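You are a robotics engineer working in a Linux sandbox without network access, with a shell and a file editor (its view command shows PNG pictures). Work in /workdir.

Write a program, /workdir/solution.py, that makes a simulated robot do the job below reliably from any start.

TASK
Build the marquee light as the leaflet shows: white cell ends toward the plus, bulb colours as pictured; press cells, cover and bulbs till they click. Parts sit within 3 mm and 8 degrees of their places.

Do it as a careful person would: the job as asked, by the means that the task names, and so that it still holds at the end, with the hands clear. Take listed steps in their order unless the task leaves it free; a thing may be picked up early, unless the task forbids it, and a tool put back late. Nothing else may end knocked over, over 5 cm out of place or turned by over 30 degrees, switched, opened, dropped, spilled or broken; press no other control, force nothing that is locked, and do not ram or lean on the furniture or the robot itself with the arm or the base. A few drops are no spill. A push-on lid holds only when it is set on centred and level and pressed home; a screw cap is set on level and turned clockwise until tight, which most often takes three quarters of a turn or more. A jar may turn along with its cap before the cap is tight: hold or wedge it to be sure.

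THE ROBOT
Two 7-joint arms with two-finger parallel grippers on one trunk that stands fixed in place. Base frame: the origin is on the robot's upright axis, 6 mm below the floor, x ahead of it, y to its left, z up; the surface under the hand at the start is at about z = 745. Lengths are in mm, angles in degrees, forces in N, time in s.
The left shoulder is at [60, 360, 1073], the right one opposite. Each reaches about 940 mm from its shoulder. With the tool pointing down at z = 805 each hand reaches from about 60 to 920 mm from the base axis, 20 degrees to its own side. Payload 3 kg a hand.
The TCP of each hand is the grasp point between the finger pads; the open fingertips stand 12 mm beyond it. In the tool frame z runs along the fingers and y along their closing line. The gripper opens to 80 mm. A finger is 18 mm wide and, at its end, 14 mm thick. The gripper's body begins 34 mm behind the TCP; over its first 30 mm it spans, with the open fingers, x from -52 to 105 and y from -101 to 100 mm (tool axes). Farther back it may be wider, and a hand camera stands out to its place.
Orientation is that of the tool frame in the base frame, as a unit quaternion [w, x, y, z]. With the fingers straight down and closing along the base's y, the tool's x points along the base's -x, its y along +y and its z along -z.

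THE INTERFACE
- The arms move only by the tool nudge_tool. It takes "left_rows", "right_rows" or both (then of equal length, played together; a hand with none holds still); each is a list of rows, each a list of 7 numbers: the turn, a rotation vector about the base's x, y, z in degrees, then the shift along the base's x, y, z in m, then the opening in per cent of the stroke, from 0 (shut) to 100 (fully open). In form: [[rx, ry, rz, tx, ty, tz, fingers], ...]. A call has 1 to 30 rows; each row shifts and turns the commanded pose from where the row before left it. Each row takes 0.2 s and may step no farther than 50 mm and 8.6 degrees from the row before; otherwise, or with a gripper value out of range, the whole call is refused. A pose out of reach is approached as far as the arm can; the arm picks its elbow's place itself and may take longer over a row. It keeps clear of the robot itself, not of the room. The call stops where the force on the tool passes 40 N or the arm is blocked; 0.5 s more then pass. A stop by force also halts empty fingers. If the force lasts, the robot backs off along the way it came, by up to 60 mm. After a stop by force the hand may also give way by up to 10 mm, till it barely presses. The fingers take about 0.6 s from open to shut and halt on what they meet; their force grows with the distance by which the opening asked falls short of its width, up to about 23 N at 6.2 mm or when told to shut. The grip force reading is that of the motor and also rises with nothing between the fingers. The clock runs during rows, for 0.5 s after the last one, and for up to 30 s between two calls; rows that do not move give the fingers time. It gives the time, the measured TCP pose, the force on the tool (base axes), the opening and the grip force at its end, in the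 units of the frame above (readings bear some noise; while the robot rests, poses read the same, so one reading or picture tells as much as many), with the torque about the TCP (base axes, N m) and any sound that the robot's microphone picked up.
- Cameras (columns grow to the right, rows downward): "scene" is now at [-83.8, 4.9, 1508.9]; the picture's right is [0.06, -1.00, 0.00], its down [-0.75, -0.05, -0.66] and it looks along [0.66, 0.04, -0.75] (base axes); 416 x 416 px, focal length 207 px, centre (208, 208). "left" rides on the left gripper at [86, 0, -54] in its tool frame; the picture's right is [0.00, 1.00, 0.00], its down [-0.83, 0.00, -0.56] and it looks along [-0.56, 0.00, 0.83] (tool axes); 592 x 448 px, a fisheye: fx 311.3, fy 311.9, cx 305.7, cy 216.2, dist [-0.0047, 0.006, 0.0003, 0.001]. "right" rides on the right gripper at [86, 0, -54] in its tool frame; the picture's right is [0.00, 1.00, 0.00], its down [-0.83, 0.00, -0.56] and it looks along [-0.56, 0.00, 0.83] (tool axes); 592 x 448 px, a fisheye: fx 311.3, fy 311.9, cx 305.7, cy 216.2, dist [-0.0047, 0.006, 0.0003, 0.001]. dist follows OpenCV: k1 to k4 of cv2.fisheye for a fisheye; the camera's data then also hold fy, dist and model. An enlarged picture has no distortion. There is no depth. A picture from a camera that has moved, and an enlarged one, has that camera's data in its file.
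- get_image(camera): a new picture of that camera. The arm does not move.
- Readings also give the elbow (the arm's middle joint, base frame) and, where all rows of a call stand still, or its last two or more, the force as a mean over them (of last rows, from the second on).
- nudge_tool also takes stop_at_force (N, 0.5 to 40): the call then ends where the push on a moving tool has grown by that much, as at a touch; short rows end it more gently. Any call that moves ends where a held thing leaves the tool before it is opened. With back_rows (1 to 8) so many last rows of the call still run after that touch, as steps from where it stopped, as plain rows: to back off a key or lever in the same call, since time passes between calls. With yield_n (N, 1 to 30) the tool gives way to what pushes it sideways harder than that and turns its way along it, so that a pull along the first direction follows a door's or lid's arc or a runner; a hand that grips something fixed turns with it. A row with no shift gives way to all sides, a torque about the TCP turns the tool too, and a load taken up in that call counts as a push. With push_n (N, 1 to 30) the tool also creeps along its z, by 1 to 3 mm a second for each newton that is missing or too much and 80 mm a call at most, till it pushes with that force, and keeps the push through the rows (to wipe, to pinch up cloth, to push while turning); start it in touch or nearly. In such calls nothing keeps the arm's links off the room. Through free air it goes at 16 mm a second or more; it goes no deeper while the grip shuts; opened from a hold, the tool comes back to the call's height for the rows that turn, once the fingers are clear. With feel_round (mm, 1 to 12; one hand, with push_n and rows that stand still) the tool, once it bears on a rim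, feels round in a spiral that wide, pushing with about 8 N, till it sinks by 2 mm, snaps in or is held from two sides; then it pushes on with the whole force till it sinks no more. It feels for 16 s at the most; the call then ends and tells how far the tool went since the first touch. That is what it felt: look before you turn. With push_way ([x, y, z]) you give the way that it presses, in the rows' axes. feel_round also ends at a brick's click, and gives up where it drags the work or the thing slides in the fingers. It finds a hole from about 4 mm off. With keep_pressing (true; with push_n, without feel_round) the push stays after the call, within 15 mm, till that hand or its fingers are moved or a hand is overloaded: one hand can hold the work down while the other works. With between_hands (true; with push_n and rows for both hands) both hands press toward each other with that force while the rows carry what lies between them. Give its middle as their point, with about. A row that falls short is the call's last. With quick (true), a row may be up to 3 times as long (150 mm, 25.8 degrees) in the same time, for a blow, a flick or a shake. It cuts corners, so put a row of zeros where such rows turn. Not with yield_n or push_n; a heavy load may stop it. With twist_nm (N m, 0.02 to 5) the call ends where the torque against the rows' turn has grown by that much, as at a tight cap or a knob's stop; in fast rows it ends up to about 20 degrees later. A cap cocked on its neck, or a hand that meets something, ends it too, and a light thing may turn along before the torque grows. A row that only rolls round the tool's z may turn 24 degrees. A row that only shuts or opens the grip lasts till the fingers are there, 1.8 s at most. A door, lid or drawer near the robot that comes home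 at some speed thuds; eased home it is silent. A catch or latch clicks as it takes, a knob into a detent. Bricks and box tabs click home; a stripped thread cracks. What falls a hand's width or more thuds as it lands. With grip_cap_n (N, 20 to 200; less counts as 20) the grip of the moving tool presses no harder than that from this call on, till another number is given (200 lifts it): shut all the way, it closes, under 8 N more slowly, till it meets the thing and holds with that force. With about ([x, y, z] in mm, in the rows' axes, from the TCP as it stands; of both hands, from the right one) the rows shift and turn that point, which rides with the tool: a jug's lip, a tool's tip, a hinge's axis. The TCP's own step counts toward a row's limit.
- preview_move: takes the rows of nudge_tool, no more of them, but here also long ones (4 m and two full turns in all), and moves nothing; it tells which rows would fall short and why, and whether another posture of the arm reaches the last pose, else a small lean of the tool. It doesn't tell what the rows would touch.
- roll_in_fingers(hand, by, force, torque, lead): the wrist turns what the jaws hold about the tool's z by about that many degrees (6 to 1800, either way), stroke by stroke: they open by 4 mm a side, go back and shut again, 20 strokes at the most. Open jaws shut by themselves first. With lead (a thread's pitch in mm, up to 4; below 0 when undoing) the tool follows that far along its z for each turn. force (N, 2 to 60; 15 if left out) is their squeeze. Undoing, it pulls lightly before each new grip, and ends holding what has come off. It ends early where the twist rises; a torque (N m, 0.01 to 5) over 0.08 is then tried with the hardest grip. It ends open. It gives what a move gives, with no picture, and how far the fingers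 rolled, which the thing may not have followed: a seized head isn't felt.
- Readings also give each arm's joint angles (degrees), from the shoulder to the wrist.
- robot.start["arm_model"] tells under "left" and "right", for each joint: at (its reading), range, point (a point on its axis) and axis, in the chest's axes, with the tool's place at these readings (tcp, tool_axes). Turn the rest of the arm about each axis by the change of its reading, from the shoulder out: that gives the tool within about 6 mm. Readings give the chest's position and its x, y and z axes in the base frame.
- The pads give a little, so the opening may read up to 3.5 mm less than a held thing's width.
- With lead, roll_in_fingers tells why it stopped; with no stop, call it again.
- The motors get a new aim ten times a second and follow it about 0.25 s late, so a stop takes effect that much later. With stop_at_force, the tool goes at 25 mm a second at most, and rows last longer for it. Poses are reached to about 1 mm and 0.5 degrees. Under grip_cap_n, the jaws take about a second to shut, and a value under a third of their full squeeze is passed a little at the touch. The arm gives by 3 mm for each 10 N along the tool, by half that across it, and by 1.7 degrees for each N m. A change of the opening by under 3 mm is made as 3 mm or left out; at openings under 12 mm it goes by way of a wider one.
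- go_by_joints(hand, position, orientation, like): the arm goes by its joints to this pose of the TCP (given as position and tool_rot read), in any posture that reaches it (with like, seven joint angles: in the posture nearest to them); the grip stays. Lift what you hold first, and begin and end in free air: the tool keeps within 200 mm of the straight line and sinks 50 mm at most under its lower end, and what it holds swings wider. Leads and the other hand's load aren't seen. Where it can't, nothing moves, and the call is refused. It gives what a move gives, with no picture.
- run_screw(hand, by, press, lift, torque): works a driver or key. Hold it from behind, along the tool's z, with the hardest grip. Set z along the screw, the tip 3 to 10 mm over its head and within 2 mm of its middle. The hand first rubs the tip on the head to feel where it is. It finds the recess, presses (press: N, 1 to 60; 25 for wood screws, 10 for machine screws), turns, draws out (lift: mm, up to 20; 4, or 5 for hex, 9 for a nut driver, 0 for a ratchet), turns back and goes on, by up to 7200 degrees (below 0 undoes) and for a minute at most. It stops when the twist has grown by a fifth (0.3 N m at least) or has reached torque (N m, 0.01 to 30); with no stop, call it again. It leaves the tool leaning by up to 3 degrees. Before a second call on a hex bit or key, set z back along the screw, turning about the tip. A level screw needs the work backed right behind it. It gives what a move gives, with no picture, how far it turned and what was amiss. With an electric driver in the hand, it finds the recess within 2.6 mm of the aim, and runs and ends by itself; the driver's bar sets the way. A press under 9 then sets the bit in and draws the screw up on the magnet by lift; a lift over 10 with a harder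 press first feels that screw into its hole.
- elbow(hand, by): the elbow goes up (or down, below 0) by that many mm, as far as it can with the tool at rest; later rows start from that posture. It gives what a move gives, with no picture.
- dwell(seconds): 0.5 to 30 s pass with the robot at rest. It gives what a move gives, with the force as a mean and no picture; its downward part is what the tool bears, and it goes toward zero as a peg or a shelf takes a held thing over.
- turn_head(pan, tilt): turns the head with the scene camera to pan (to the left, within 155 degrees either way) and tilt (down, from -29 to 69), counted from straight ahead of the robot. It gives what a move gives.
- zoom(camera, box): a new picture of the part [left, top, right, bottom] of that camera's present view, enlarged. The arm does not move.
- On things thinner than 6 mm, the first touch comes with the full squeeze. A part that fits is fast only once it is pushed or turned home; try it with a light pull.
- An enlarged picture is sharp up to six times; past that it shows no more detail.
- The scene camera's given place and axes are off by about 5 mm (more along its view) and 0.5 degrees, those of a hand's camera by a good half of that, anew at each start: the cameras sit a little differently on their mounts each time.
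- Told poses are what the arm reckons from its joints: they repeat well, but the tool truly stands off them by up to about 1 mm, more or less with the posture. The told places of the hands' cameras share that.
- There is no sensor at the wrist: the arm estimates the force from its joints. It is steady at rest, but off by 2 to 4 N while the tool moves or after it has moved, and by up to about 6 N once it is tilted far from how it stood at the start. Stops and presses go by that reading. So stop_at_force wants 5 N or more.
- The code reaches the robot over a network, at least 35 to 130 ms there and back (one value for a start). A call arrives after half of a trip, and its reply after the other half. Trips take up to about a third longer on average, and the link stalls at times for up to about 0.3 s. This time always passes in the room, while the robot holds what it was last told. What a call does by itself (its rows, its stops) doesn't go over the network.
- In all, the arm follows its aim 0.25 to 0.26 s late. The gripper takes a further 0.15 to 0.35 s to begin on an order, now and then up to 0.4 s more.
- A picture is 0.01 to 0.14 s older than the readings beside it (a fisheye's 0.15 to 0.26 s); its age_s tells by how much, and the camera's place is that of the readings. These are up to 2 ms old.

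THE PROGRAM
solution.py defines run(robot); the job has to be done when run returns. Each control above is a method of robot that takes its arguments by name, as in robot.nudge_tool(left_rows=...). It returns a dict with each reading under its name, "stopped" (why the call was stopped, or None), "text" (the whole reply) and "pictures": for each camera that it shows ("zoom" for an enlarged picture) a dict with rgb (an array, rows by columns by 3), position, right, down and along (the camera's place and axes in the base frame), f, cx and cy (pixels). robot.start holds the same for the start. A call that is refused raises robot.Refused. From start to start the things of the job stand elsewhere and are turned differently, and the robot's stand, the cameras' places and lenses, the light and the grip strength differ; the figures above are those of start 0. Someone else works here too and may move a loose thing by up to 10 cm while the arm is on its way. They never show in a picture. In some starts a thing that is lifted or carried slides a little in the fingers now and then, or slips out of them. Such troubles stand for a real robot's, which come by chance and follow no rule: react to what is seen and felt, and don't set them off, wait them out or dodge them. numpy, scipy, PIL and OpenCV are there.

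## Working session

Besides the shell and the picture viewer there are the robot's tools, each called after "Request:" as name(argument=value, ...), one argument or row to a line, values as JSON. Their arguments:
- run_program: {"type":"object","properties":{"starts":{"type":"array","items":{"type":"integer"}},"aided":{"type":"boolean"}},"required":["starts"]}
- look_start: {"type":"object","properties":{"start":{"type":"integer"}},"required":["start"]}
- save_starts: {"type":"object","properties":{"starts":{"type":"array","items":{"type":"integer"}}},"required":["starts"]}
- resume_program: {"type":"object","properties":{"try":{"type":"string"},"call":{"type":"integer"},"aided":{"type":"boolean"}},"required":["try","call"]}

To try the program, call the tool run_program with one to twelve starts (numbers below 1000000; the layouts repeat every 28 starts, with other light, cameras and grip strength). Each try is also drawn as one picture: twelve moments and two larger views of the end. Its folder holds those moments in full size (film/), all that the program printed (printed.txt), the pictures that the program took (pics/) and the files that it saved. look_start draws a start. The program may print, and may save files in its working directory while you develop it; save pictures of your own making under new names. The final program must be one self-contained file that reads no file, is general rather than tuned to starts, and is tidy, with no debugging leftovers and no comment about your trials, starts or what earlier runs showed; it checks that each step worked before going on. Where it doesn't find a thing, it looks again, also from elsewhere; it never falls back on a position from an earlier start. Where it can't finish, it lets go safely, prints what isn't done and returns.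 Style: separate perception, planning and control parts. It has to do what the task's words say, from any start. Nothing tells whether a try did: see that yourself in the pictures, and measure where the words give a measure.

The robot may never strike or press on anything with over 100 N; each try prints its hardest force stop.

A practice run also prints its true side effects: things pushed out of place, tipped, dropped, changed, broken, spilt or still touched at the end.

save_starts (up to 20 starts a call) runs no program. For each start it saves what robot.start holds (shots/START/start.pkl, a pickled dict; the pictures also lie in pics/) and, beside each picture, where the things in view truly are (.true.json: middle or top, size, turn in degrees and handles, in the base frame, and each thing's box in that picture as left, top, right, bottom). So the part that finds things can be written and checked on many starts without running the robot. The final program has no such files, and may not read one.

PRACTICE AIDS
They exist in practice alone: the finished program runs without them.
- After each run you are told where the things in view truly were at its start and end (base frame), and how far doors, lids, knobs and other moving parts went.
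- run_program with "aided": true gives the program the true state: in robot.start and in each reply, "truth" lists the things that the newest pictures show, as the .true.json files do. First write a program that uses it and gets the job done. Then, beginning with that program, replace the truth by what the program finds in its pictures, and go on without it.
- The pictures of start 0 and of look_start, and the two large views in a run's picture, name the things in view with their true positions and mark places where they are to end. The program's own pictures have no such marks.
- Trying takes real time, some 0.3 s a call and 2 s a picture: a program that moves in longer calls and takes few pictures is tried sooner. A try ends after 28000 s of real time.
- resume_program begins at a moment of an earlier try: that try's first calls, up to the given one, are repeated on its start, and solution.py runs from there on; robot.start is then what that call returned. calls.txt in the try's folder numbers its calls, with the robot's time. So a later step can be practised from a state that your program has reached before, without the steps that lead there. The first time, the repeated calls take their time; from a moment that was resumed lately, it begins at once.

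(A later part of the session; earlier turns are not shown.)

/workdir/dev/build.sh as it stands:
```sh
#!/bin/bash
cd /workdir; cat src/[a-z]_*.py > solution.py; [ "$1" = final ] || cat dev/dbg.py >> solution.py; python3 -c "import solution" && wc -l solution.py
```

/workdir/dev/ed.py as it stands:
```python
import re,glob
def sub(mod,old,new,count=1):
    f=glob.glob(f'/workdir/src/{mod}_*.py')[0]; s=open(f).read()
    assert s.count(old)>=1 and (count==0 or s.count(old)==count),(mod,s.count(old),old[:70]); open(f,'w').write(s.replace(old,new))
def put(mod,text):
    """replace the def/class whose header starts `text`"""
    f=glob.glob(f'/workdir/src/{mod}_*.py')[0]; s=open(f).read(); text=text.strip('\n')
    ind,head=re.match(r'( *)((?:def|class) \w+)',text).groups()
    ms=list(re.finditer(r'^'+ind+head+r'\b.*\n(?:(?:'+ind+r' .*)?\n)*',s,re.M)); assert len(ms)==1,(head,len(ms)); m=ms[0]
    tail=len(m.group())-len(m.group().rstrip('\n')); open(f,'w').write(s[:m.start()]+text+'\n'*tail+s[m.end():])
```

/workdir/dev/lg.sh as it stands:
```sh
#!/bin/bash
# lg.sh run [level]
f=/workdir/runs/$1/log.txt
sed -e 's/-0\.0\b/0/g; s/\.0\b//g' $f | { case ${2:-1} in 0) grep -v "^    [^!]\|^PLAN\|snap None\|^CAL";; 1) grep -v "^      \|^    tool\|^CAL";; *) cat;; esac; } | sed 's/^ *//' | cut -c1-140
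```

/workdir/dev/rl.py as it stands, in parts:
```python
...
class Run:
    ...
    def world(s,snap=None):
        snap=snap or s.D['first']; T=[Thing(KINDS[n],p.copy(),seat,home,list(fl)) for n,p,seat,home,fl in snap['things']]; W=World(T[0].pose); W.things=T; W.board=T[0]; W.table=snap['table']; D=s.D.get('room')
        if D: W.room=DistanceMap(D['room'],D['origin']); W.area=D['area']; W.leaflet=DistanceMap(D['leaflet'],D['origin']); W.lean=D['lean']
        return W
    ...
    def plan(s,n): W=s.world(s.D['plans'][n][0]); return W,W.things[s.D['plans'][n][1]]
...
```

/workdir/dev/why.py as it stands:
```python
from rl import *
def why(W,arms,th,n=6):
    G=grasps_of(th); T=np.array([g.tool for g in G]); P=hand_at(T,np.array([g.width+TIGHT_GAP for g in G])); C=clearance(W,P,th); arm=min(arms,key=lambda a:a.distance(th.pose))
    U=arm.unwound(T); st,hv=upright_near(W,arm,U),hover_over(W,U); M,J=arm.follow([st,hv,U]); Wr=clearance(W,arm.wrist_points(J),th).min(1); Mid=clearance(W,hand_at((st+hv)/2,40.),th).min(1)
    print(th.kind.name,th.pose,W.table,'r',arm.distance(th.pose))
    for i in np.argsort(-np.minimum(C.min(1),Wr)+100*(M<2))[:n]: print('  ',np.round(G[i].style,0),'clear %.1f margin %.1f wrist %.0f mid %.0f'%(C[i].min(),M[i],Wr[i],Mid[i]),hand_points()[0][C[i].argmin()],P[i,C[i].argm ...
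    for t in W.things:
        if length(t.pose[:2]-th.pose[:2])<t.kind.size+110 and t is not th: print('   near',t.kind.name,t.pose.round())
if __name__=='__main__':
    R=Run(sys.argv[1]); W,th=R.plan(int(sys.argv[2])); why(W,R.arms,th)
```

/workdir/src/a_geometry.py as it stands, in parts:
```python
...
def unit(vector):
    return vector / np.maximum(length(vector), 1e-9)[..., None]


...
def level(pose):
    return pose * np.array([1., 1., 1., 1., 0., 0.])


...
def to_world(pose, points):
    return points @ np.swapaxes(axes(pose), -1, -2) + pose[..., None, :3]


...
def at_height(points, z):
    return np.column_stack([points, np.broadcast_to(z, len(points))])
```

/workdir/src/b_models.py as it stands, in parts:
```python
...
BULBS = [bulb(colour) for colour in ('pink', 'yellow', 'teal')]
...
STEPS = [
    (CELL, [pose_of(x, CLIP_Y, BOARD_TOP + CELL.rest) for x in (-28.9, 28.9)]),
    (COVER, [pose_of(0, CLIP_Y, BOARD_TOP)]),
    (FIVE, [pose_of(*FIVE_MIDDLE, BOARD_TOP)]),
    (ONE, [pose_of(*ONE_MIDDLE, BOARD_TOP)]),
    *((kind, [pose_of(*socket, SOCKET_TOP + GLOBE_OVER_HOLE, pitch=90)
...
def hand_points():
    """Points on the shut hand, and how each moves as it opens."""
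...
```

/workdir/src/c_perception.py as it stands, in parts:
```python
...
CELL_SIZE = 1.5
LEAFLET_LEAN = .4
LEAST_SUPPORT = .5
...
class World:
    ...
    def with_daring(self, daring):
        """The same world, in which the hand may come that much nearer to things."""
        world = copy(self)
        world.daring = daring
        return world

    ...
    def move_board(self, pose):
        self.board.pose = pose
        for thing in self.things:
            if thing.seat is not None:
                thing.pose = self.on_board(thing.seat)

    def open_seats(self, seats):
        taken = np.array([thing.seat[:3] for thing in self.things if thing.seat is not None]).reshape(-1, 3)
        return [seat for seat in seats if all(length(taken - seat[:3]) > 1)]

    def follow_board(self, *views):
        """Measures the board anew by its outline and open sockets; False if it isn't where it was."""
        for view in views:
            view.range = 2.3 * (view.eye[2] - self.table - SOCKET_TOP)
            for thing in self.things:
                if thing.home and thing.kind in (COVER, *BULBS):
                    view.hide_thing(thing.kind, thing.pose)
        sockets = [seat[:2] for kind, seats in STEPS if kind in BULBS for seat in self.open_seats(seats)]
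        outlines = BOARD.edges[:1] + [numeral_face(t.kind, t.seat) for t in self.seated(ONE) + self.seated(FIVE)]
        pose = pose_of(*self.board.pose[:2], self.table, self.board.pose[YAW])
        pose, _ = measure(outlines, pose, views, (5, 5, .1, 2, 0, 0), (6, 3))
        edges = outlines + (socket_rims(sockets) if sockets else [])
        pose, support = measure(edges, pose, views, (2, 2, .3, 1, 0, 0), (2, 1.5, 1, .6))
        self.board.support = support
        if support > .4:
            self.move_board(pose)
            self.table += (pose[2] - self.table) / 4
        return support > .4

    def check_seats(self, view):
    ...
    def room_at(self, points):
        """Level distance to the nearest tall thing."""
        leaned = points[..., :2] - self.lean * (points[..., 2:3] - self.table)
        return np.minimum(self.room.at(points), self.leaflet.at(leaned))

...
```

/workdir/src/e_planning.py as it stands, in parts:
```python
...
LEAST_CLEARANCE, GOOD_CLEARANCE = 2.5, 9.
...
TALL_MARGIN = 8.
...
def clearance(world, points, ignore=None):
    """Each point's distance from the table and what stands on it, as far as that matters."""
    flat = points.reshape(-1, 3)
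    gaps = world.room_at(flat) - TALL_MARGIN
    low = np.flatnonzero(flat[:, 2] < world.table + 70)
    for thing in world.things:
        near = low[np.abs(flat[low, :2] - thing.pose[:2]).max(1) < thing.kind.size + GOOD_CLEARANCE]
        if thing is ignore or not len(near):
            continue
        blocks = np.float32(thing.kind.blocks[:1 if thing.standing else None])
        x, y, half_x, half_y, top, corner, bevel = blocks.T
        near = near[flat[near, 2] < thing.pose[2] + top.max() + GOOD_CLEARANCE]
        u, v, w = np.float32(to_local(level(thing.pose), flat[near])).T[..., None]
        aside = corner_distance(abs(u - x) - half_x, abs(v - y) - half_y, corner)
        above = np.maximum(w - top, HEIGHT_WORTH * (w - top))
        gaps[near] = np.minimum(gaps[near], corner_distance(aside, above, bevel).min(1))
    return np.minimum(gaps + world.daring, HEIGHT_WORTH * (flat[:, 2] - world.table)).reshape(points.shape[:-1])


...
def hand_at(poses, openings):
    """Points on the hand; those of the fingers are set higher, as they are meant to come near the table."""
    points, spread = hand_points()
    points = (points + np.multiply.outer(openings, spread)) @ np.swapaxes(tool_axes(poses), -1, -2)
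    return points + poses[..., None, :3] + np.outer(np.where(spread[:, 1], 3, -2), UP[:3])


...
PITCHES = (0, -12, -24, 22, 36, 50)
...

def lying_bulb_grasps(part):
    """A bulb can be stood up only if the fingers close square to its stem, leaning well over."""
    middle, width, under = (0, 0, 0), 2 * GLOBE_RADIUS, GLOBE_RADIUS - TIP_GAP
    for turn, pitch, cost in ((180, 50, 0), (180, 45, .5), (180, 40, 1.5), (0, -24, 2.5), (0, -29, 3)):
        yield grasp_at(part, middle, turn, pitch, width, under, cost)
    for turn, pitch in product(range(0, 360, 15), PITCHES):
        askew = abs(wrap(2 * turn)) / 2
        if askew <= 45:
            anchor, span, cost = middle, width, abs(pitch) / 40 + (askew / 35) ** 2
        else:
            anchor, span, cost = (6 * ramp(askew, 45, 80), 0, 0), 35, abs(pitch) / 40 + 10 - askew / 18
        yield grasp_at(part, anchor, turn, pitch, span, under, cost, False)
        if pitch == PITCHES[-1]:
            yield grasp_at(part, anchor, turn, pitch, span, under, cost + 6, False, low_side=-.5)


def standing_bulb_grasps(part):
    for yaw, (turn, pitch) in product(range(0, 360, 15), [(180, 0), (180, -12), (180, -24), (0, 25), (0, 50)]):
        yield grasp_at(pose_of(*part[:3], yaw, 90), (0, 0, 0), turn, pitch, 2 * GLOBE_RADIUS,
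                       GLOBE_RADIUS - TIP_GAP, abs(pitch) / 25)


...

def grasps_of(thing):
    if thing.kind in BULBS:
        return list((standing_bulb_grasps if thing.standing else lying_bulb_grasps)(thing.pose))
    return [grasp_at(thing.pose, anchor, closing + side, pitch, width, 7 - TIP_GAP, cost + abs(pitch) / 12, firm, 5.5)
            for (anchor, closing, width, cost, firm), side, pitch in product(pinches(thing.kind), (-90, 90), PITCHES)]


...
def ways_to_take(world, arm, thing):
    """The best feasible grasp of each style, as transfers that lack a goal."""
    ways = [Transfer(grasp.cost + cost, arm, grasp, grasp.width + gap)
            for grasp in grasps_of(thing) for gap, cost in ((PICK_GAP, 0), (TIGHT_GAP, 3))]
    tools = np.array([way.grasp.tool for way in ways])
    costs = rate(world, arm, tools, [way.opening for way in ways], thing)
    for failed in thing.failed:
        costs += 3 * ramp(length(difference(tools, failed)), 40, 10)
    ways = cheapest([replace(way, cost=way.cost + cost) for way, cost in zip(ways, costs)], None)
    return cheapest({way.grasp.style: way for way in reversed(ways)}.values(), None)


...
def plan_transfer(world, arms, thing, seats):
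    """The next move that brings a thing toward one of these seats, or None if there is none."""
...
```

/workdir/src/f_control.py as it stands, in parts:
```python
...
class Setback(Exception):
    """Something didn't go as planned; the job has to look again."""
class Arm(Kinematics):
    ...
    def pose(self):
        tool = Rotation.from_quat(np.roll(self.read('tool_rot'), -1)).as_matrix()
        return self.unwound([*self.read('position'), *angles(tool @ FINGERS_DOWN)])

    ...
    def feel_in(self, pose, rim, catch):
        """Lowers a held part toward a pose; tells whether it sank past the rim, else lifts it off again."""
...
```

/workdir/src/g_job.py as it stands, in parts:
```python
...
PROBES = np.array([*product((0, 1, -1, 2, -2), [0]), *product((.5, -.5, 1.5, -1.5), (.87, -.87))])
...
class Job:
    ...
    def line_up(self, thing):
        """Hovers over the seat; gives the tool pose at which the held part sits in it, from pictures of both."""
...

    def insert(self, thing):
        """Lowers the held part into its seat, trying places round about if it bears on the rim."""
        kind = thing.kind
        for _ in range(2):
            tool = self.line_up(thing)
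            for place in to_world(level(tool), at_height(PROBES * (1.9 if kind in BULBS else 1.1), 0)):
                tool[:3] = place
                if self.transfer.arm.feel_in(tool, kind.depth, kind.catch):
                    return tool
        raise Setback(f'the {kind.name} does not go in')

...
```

```bash
cd /workdir/dev && python3 - <<'E'
from ed import *
sub('c','LEAFLET_LEAN = .4','LEAFLET_LEAN = .5')
sub('e','gaps = world.room_at(flat) - TALL_MARGIN','gaps = world.room_at(flat) - TALL_MARGIN + world.daring')
sub('e','def lying_bulb_grasps(part):','def lying_bulb_grasps(part, step):')
sub('e','for turn, pitch in product(range(0, 360, 15), PITCHES):\n        askew','for turn, pitch in product(range(0, 360, step), PITCHES):\n        askew')
sub('e','def standing_bulb_grasps(part):\n    for yaw, (turn, pitch) in product(range(0, 360, 15),','def standing_bulb_grasps(part, step):\n    for yaw, (turn, pitch) in product(range(0, 360, step),')
sub('e','''def grasps_of(thing):
    if thing.kind in BULBS:
        return list((standing_bulb_grasps if thing.standing else lying_bulb_grasps)(thing.pose))''','''def grasps_of(thing, step=15):
    if thing.kind in BULBS:
        return list((standing_bulb_grasps if thing.standing else lying_bulb_grasps)(thing.pose, step))''')
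sub('e','for grasp in grasps_of(thing) for gap, cost in','for grasp in grasps_of(thing, 5 if world.daring else 15) for gap, cost in')
E
cat > t36.py <<'E'
from why import *
R=Run('022_start30'); W,th=R.plan(24); W.lean=.5*unit(W.lean)
seats=W.open_seats(dict(STEPS)[th.kind])
for yaw in (15,25,32):
  th.pose[3]=yaw
  for d in (0,2,4):
    t0=time.time(); p=plan_transfer(W.with_daring(d),R.arms,th,seats); print(yaw,d,p and (p.arm.side,round(p.cost,1),np.round(p.grasp.style,1),p.grasp.tool, clearance(W,hand_at(p.grasp.tool,p.opening),th).min()),round(time.time()-t0,1))
E
python3 t36.py
```

```text
15 0 None 0.9
15 2 ('right', np.float64(11.5), array([  0. ,   0. ,   0. , 190. ,  50. ,   2.5,   0. ]), array([ 903.75, -103.19,  760.23,  205.  ,   50.  ,    0.  ]), np.float64(4.747681617736816)) 1.2
15 4 ('right', np.float64(10.3), array([  0. ,   0. ,   0. , 185. ,  50. ,   2.5,   0. ]), array([ 903.65, -102.97,  760.23,  200.  ,   50.  ,    0.  ]), np.float64(-1.440040111541748)) 1.3
25 0 ('right', np.float64(9.5), array([  0. ,   0. ,   0. , 180. ,  50. ,   2.5,   1. ]), array([ 903.75, -103.19,  760.23,  205.  ,   50.  ,    0.  ]), np.float64(4.747681617736816)) 0.1
25 2 ('right', np.float64(5.1), array([  0. ,   0. ,   0. , 180. ,  45. ,   2.5,   1. ]), array([ 904.16, -103.  ,  760.49,  205.  ,   45.  ,    0.  ]), np.float64(1.5927705764770508)) 0.3
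25 4 ('right', np.float64(4.3), array([  0. ,   0. ,   0. , 180. ,  45. ,   2.5,   1. ]), array([ 904.16, -103.  ,  760.49,  205.  ,   45.  ,    0.  ]), np.float64(1.5927705764770508)) 0.4
32 0 None 0.9
32 2 ('right', np.float64(10.6), array([  0. ,   0. ,   0. , 170. ,  50. ,   2.5,   0. ]), array([ 903.69, -103.06,  760.23,  202.  ,   50.  ,    0.  ]), np.float64(1.0573616027832031)) 1.2
32 4 ('right', np.float64(9.9), array([  0. ,   0. ,   0. , 170. ,  50. ,   2.5,   0. ]), array([ 903.69, -103.06,  760.23,  202.  ,   50.  ,    0.  ]), np.float64(1.0573616027832031)) 1.3
```

```bash
cd /workdir/dev && python3 - <<'E'
from ed import *
sub('e','def lying_bulb_grasps(part, step):','def lying_bulb_grasps(part):')
sub('e','for turn, pitch in product(range(0, 360, step), PITCHES):\n        askew','for turn, pitch in product(range(0, 360, 5), PITCHES):\n        askew')
sub('e','def standing_bulb_grasps(part, step):\n    for yaw, (turn, pitch) in product(range(0, 360, step),','def standing_bulb_grasps(part):\n    for yaw, (turn, pitch) in product(range(0, 360, 15),')
sub('e','''def grasps_of(thing, step=15):
    if thing.kind in BULBS:
        return list((standing_bulb_grasps if thing.standing else lying_bulb_grasps)(thing.pose, step))''','''def grasps_of(thing):
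    if thing.kind in BULBS:
        return list((standing_bulb_grasps if thing.standing else lying_bulb_grasps)(thing.pose))''')
sub('e','for grasp in grasps_of(thing, 5 if world.daring else 15) for gap, cost in','for grasp in grasps_of(thing) for gap, cost in')
E
python3 t36.py; grep -n -B12 -A40 "probe.*False" ../runs/022_start53/log.txt | grep -v "insert err" | cut -c1-140 | sed -n 1,90p
```

```text
15 0 ('right', np.float64(12.3), array([  0. ,   0. ,   0. , 190. ,  50. ,   2.5,   0. ]), array([ 903.75, -103.19,  760.23,  205.  ,   50.  ,    0.  ]), np.float64(4.747681617736816)) 1.2
15 2 ('right', np.float64(11.5), array([  0. ,   0. ,   0. , 190. ,  50. ,   2.5,   0. ]), array([ 903.75, -103.19,  760.23,  205.  ,   50.  ,    0.  ]), np.float64(4.747681617736816)) 1.2
15 4 ('right', np.float64(10.3), array([  0. ,   0. ,   0. , 185. ,  50. ,   2.5,   0. ]), array([ 903.65, -102.97,  760.23,  200.  ,   50.  ,    0.  ]), np.float64(-1.440040111541748)) 1.3
25 0 ('right', np.float64(9.5), array([  0. ,   0. ,   0. , 180. ,  50. ,   2.5,   1. ]), array([ 903.75, -103.19,  760.23,  205.  ,   50.  ,    0.  ]), np.float64(4.747681617736816)) 0.3
25 2 ('right', np.float64(5.1), array([  0. ,   0. ,   0. , 180. ,  45. ,   2.5,   1. ]), array([ 904.16, -103.  ,  760.49,  205.  ,   45.  ,    0.  ]), np.float64(1.5927705764770508)) 0.3
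25 4 ('right', np.float64(4.3), array([  0. ,   0. ,   0. , 180. ,  45. ,   2.5,   1. ]), array([ 904.16, -103.  ,  760.49,  205.  ,   45.  ,    0.  ]), np.float64(1.5927705764770508)) 0.4
32 0 ('right', np.float64(15.8), array([  0. ,   0. ,   0. , 170. ,  50. ,  -0.5,   0. ]), array([ 899.36, -104.81,  760.23,  202.  ,   50.  ,    0.  ]), np.float64(5.728939056396484)) 1.1
32 2 ('right', np.float64(10.6), array([  0. ,   0. ,   0. , 170. ,  50. ,   2.5,   0. ]), array([ 903.69, -103.06,  760.23,  202.  ,   50.  ,    0.  ]), np.float64(1.0573616027832031)) 1.2
32 4 ('right', np.float64(9.9), array([  0. ,   0. ,   0. , 170. ,  50. ,   2.5,   0. ]), array([ 903.69, -103.06,  760.23,  202.  ,   50.  ,    0.  ]), np.float64(1.0573616027832031)) 1.3
90-       press err [0.0 -0.2 1.4] z 0.5 F [-2.4 -1.0 8.5] 35.2
91-    board v50 [-0.1 1.0 -0.4 0.0] 0.89 z745.6
92-    check v50 numeral five 0.89 [0.5 0.0 0.5 0.1 0.0 0.0] True
93-    check v50 numeral one 0.95 [0.2 0.3 0.1 0.2 0.0 0.0] True
94-PLAN 6 423.5 pink bulb [784.5 -136.7 756.6 343.6 16.0 0.0] right c=0.0 r=756 [0.0 0.0 0.0 180.0 50.0 2.5 1.0] -> [491.3 3.1 791.8 177.2 -
95-    hover v52 [0.0 -0.5 0.0 0.1 0.0 0.0] 1.00
96-    board v53 [-0.7 -0.1 -0.4 0.3] 0.86 z745.2
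97-    held v55 [0.3 0.1 1.8] [-0.0 0.0 -0.5] 0.60 w 20.6
98-    tool [490.6 2.8 793.1 177.5 -24.0 -0.5]
102:    probe [490.6 2.8] False
106:    probe [488.7 2.9] False
110:    probe [492.5 2.7] False
114:    probe [486.8 3.0] False
118:    probe [494.4 2.6] False
122:    probe [489.6 1.2] False
126:    probe [489.8 4.5] False
130:    probe [491.5 1.1] False
134:    probe [491.7 4.4] False
138:    probe [487.7 1.3] False
142:    probe [487.9 4.6] False
146:    probe [493.4 1.0] False
150:    probe [493.6 4.3] False
151-    board v56 [0.2 -0.0 0.3 -0.1] 0.68 z745.5
152-    held v58 [0.2 -0.3 1.3] [-0.1 -0.0 0.3] 0.54 w 20.6
153-    tool [490.9 2.5 793.0 177.5 -24.0 0.3]
157:    probe [490.9 2.5] False
162:    probe [489.0 2.6] False
167:    probe [492.8 2.5] False
172:    probe [487.1 2.7] False
177:    probe [494.7 2.4] False
182:    probe [489.8 0.9] False
187:    probe [490.0 4.2] False
192-    probe [491.7 0.9] True
193-       press err [2.2 0.4 2.3] z 6.0 F [3.6 1.8 6.1] 20.5
194-       press err [2.4 0.6 3.5] z 6.0 F [3.3 1.6 6.0] 20.5
195-       press err [2.8 0.9 4.8] z 5.8 F [3.5 1.3 9.9] 20.5
196-       press err [3.7 0.8 5.8] z 5.1 F [4.6 2.5 10.9] 20.5
197-       press err [4.6 1.1 7.2] z 4.3 F [6.2 1.9 13.3] 20.5
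198-       press err [6.1 1.4 8.3] z 3.1 F [9.2 1.3 14.1] 20.5
199-       press err [4.1 0.0 6.9] z -1.0 F [5.1 0.2 12.3] 20.6
200-       press err [4.7 -0.6 11.0] z -2.5 F [1.1 -4.7 23.7] 20.5
201-       press err [0.7 -0.8 1.8] z -2.2 F [1.3 -1.5 4.2] 20.4
202-    board v59 [-0.3 -0.2 -0.1 0.1] 0.87 z745.4
203-    check v59 pink bulb 0.71 [3.3 3.0 0.0 0.1 0.0 0.0] False
204-PLAN 7 593.3 pink bulb [821.5 -213.2 756.5 65.2 16.0 0.0] right c=9.8 r=774 [0.0 0.0 0.0 135.0 36.0 2.5 0.0] -> [612.3 72.5 762.5 115.0 
205-    hover v61 [-0.3 0.8 0.0 0.1 -0.0 -0.0] 1.00
206-PLAN 8 635.6 pink bulb [613.0 67.2 756.5 329.0 16.0 0.0] right c=1.2 r=698 [0.0 0.0 0.0 180.0 45.0 2.5 1.0] -> [484.1 -124.4 791.2 -146.
207-    hover v63 [0.6 -0.5 0.0 0.1 0.0 -0.0] 1.00
208-    board v64 [0.1 0.2 0.6 -0.2] 0.65 z746.0
209-    held v66 [0.0 0.2 0.1] [-0.1 0.0 -0.1] 0.89 w 20.8
210-    tool [484.0 -123.8 791.9 -146.6 -29.0 -0.1]
215-    probe [484.0 -123.8] True
216-       press err [0.2 -0.2 1.0] z 0.5 F [-1.7 1.2 2.4] 20.8
217-       press err [0.6 -0.0 3.4] z 0.4 F [-3.8 -0.2 9.4] 20.8
218-       press err [1.0 0.2 4.8] z 0.2 F [-3.1 -1.3 14.0] 20.8
219-       press err [1.3 0.4 6.4] z 0.1 F [-3.4 0.2 16.3] 20.8
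220-    ! 673.3 snap None [483.5 -124.4 791.4] [-3.6 -1.2 18.7] 20.8
221-       press err [1.4 0.5 7.4] z -0.5 F [-3.6 -1.2 18.7] 20.8
222-       press err [-0.2 -0.3 1.5] z -0.5 F [-1.9 -1.9 4.6] 20.8
223-    board v67 [-0.3 -0.2 -0.5 0.2] 0.84 z745.5
224-PLAN 9 692.5 pink bulb [788.4 -429.7 756.6 189.6 16.0 0.0] right c=7.0 r=732 [0.0 0.0 0.0 180.0 -12.0 2.5 0.0] -> [612.7 71.3 761.7 160.
225-    hover v69 [-1.1 -0.3 -0.0 -0.4 -0.0 -0.0] 0.95
226-PLAN 10 730.8 pink bulb [614.0 69.5 756.6 343.1 16.0 0.0] right c=2.1 r=699 [0.0 0.0 0.0 180.0 50.0 2.5 1.0] -> [575.8 -1.1 791.7 177.6 
227-    hover v71 [0.1 -0.7 0.0 -0.2 0.0 -0.0] 1.00
```

```bash
cd /workdir/runs && for r in 021_* 022_*; do awk -v r=${r##*start} '/^PLAN/{k=$4" "$5; p=$2} /^    held/{s=$(NF-2); h=$0; n=0} /probe.*False/{n++; if(n==13) print s, n, r, "P"p, k} /probe.*True/{print s, n, r, "P"p, k}' $r/log.txt; done | grep bulb | sort -n | awk '$1<0.78||$2>0' | tr '\n' ';'; echo; for r in 021_* 022_*; do awk -v r=${r##*start} '/^PLAN/{k=$4" "$5; p=$2} /^    board/{print $(NF-1), r, "P"p, $2}' $r/log.txt; done | sort -n | head -30 | tr '\n' ';'
```

```text
0.54 7 53 P6 pink bulb;0.60 13 53 P6 pink bulb;0.64 0 53 P17 yellow bulb;0.68 0 53 P16 yellow bulb;0.72 0 41 P15 yellow bulb;0.73 0 32 P16 yellow bulb;0.78 7 43 P13 yellow bulb;0.83 1 32 P19 yellow bulb;0.84 1 42 P16 yellow bulb;0.87 1 40 P15 yellow bulb;0.92 7 41 P10 pink bulb;0.95 2 28 P15 yellow bulb;0.95 6 41 P17 yellow bulb;0.97 1 42 P20 teal bulb;0.97 1 50 P12 pink bulb;0.97 6 50 P14 pink bulb;0.98 4 55 P16 yellow bulb;1.00 1 52 P23 teal bulb;1.00 3 52 P14 yellow bulb;1.00 6 41 P19 teal bulb;
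0.04 35 P0 v23;0.09 35 P0 v21;0.38 52 P9 v66;0.40 52 P11 v79;0.43 40 P7 v59;0.48 35 P18 v117;0.48 52 P12 v85;0.49 30 P10 v81;0.49 40 P10 v73;0.50 52 P10 v72;0.55 41 P19 v110;0.56 50 P13 v80;0.56 50 P19 v113;0.57 28 P17 v111;0.58 35 P14 v93;0.58 41 P17 v102;0.58 42 P20 v128;0.58 50 P26 v144;0.59 42 P15 v124;0.59 42 P7 v57;0.60 28 P13 v91;0.60 42 P14 v95;0.60 50 P23 v130;0.60 50 P3 v37;0.61 35 P0 v21;0.61 35 P10 v72;0.61 35 P21 v135;0.62 40 P14 v89;0.62 50 P15 v92;0.64 32 P13 v74;
```

```bash
cd /workdir/dev && python3 - <<'E'
from ed import *
sub('c','''        if support > .4:
            self.move_board(pose)
            self.table += (pose[2] - self.table) / 4
        return support > .4
''','''        if support < (.4 if len(views) == 1 else .3):       # two pictures never quite agree
            return False
        self.move_board(pose)
        self.table += (pose[2] - self.table) / 4
        return True
''')
put('g','''
    def insert(self, thing):
        """Lowers the held part into its seat, trying places round about if it bears on the rim."""
        kind, tool = thing.kind, self.line_up(thing)
        for place in to_world(level(tool), at_height(PROBES * (1.9 if kind in BULBS else 1.1), 0)):
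            tool[:3] = place
            if self.transfer.arm.feel_in(tool, kind.depth, kind.catch):
                return tool
        raise Setback(f'the {kind.name} does not go in')
''')
E
grep -n "numeral one" -A4 ../runs/022_start50/log.txt | grep -v "check\|insert err\|press err\|board v" | cut -c1-210 | head -40
```

```text
82:PLAN 4 336.2 numeral one [929.0 232.8 745.8 277.4 -0.0 0.0] left c=12.3 r=880 [0.0 4.0 7.0 -90.0 50.0 5.5 1.0] -> [662.2 169.9 762.1 -150.0 50.0 -0.0] table
83-    hover v42 [0.9 1.0 0.3 0.1 -0.0 0.0] 0.86
84-    ! 351.6 None  the force on the tool changed by as much as  [931.0 233.5 768.7] [0.1 -0.3 0.6] 51.0
85-Trying again: stopped in row 12 (left hand): the force on the tool changed by as much as was asked; the commanded pose now lies on the row's line, as far along as the tool got
--
88:PLAN 5 387.3 numeral one [929.5 232.4 745.7 277.4 -0.0 0.0] left c=14.3 r=847 [0.0 -35.0 7.0 90.0 -24.0 5.5 0.0] -> [718.4 115.1 762.2 -10.0 -24.0 -0.0] table
89-    hover v45 [-1.2 1.0 -0.6 -0.0 -0.0 -0.0] 0.96
90-    ! 401.4 None  the held thing left the tool; the commanded  [895.5 229.1 822.3] [0.2 -0.8 0.0] 0.0
91-Trying again: stopped in row 5 (left hand): the held thing left the tool; the commanded pose is now the measured one
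--
94:PLAN 6 438.1 numeral one [925.1 232.5 746.1 278.3 -0.0 0.0] left c=11.9 r=876 [0.0 4.0 7.0 -90.0 50.0 5.5 1.0] -> [662.2 169.9 762.0 -150.0 50.0 0.0] table
95-    hover v49 [-0.8 0.6 -0.3 -0.1 -0.0 -0.0] 0.84
96-    ! 453.5 None  the force on the tool changed by as much as  [925.6 233.7 768.6] [-0.7 0.1 2.3] 51.0
97-Trying again: stopped in row 12 (left hand): the force on the tool changed by as much as was asked; the commanded pose now lies on the row's line, as far along as the tool got
--
100:PLAN 7 489.1 numeral one [924.0 232.7 745.1 278.3 -0.0 -0.0] left c=13.4 r=856 [0.0 -20.0 7.0 90.0 -24.0 5.5 1.0] -> [733.2 112.5 762.1 -10.0 -24.0 0.0] table
101-    hover v52 [0.7 -0.2 1.2 -0.0 -0.0 0.0] 0.95
102:PLAN 8 520.1 numeral one [751.6 110.3 745.8 259.6 -0.0 0.0] left c=0.0 r=739 [0.0 4.0 7.0 90.0 0.0 5.5 1.0] -> [631.0 -122.7 775.3 162.7 -0.0 -0.0] [-72.0 21.0]
103-    hover v54 [-0.7 0.4 -0.2 -0.1 -0.0 -0.0] 0.97
104-    ! 533.2 None  the held thing left the tool; the commanded  [754.6 109.4 823.0] [-1.1 -1.1 -0.4] 25.1
105-Trying again: stopped in row 5 (left hand): the held thing left the tool; the commanded pose is now the measured one
106:Trying again: the numeral one slipped out
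109:PLAN 9 581.8 numeral one [751.9 107.9 745.8 263.8 -0.0 0.0] left c=0.0 r=740 [0.0 4.0 7.0 90.0 0.0 5.5 1.0] -> [631.2 -123.1 775.4 162.7 0.0 -0.0] [-72.0 21.0]
110-    hover v58 [-0.6 0.4 0.4 -0.1 -0.0 0.0] 0.97
112-    held v61 [-0.4 -0.1 -0.8] [0.1 0.1 0.2] 0.96 w 35.1
113-    tool [631.4 -123.2 775.3 162.7 0.2 -0.1]
--
125-PLAN 10 645.7 pink bulb [501.0 -94.8 756.4 344.5 16.0 0.0] right c=0.0 r=513 [0.0 0.0 0.0 180.0 50.0 2.5 1.0] -> [569.0 -102.5 791.3 -35.3 -24.0 0.0] [-72.0 86.0]
126-    hover v65 [-0.9 -1.3 0.0 -1.7 0.0 0.0] 1.00
128-    held v68 [-0.0 0.2 -0.2] [-0.0 0.0 -0.1] 1.00 w 20.8
```

```bash
cd /workdir/dev && python3 - <<'E'
from ed import *
sub('e','''    for failed in thing.failed:
        costs +=''','''    on_body = hand_points()[1][:, 1] == 0       # only the fingers may touch the thing itself
    costs[clearance(world, hand_at(tools, 0.)[:, on_body]).min(1) < LEAST_CLEARANCE] = np.inf
    for failed in thing.failed:
        costs +=''')
E
cat pl.sh; cat > t37.py <<'E'
from why import *
for name in sys.argv[1:]:
  R=Run(name); W0=R.world(); L=[l for l in open(R.dir+'/log.txt') if l.startswith('PLAN')]; T=0
  for n in range(len(R.D['plans'])):
    W,th=R.plan(n); W.lean=LEAFLET_LEAN*unit(W.lean); seats=W.open_seats(dict(STEPS)[th.kind]); t0=time.time()
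    p=plan_transfer(W,R.arms,th,seats); T=max(T,time.time()-t0); m=re.search(r'c=([\d.]+)',L[n]); c=float(m.group(1)) if m else np.inf; c2=p.cost if p else np.inf
    if abs(min(c,999)-min(c2,999))>1.5: print(name,n,th.kind.name,c,'->',round(c2,1),p and np.round(p.grasp.style,1), 'DARING' in L[n])
  print(name,'max t %.1f'%T)
E
python3 t37.py 022_start50 022_start28 022_start35 022_start42 022_start52 022_start53 022_start32
```

```text
#!/bin/bash
# pl.sh run planno [level]
/workdir/dev/lg.sh $1 ${3:-2} | awk -v n=$2 '/^PLAN/{on=($2==n)} on' | sed 's/^insert err/i/; s/^press err/p/'
022_start50 max t 2.6
022_start28 max t 2.3
022_start35 max t 2.9
022_start42 max t 2.8
022_start52 max t 3.2
022_start53 max t 2.8
022_start32 max t 2.9
```

```bash
cd /workdir/dev && cat > t38.py <<'E'
from why import *
R=Run('022_start50'); W,th=R.plan(4); seats=W.open_seats(dict(STEPS)[th.kind]); p=plan_transfer(W,R.arms,th,seats); print(p.cost,p.grasp.style)
for w in ways_to_take(W,R.arms[0],th)[:8]: print(round(w.cost,1),w.grasp.style,clearance(W,hand_at(w.grasp.tool,0.)[hand_points()[1][:,1]==0]).min())
E
python3 t38.py; ./build.sh
```

```text
12.328642241022141 (0, -8, 7, -90, 36, 5.5, True)
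5.7 (0, -8, 7, -90, 36, 5.5, True) 42.351055699191264
6.4 (0, 4, 7, -90, 36, 5.5, True) 42.351055699191264
6.5 (0, -20, 7, -90, 36, 5.5, True) 42.351055699191264
7.3 (0, -20, 7, -90, 50, 5.5, True) 5.022118091583252
7.6 (0, -20, 7, 90, -24, 5.5, True) 37.091833072256854
7.7 (0, -35, 7, 90, -24, 5.5, False) 37.091833072256854
7.8 (0, -35, 7, -90, 22, 5.5, False) 71.72822127274912
8.0 (0, -35, 7, -90, 36, 5.5, False) 42.351055699191264
2014 solution.py
```

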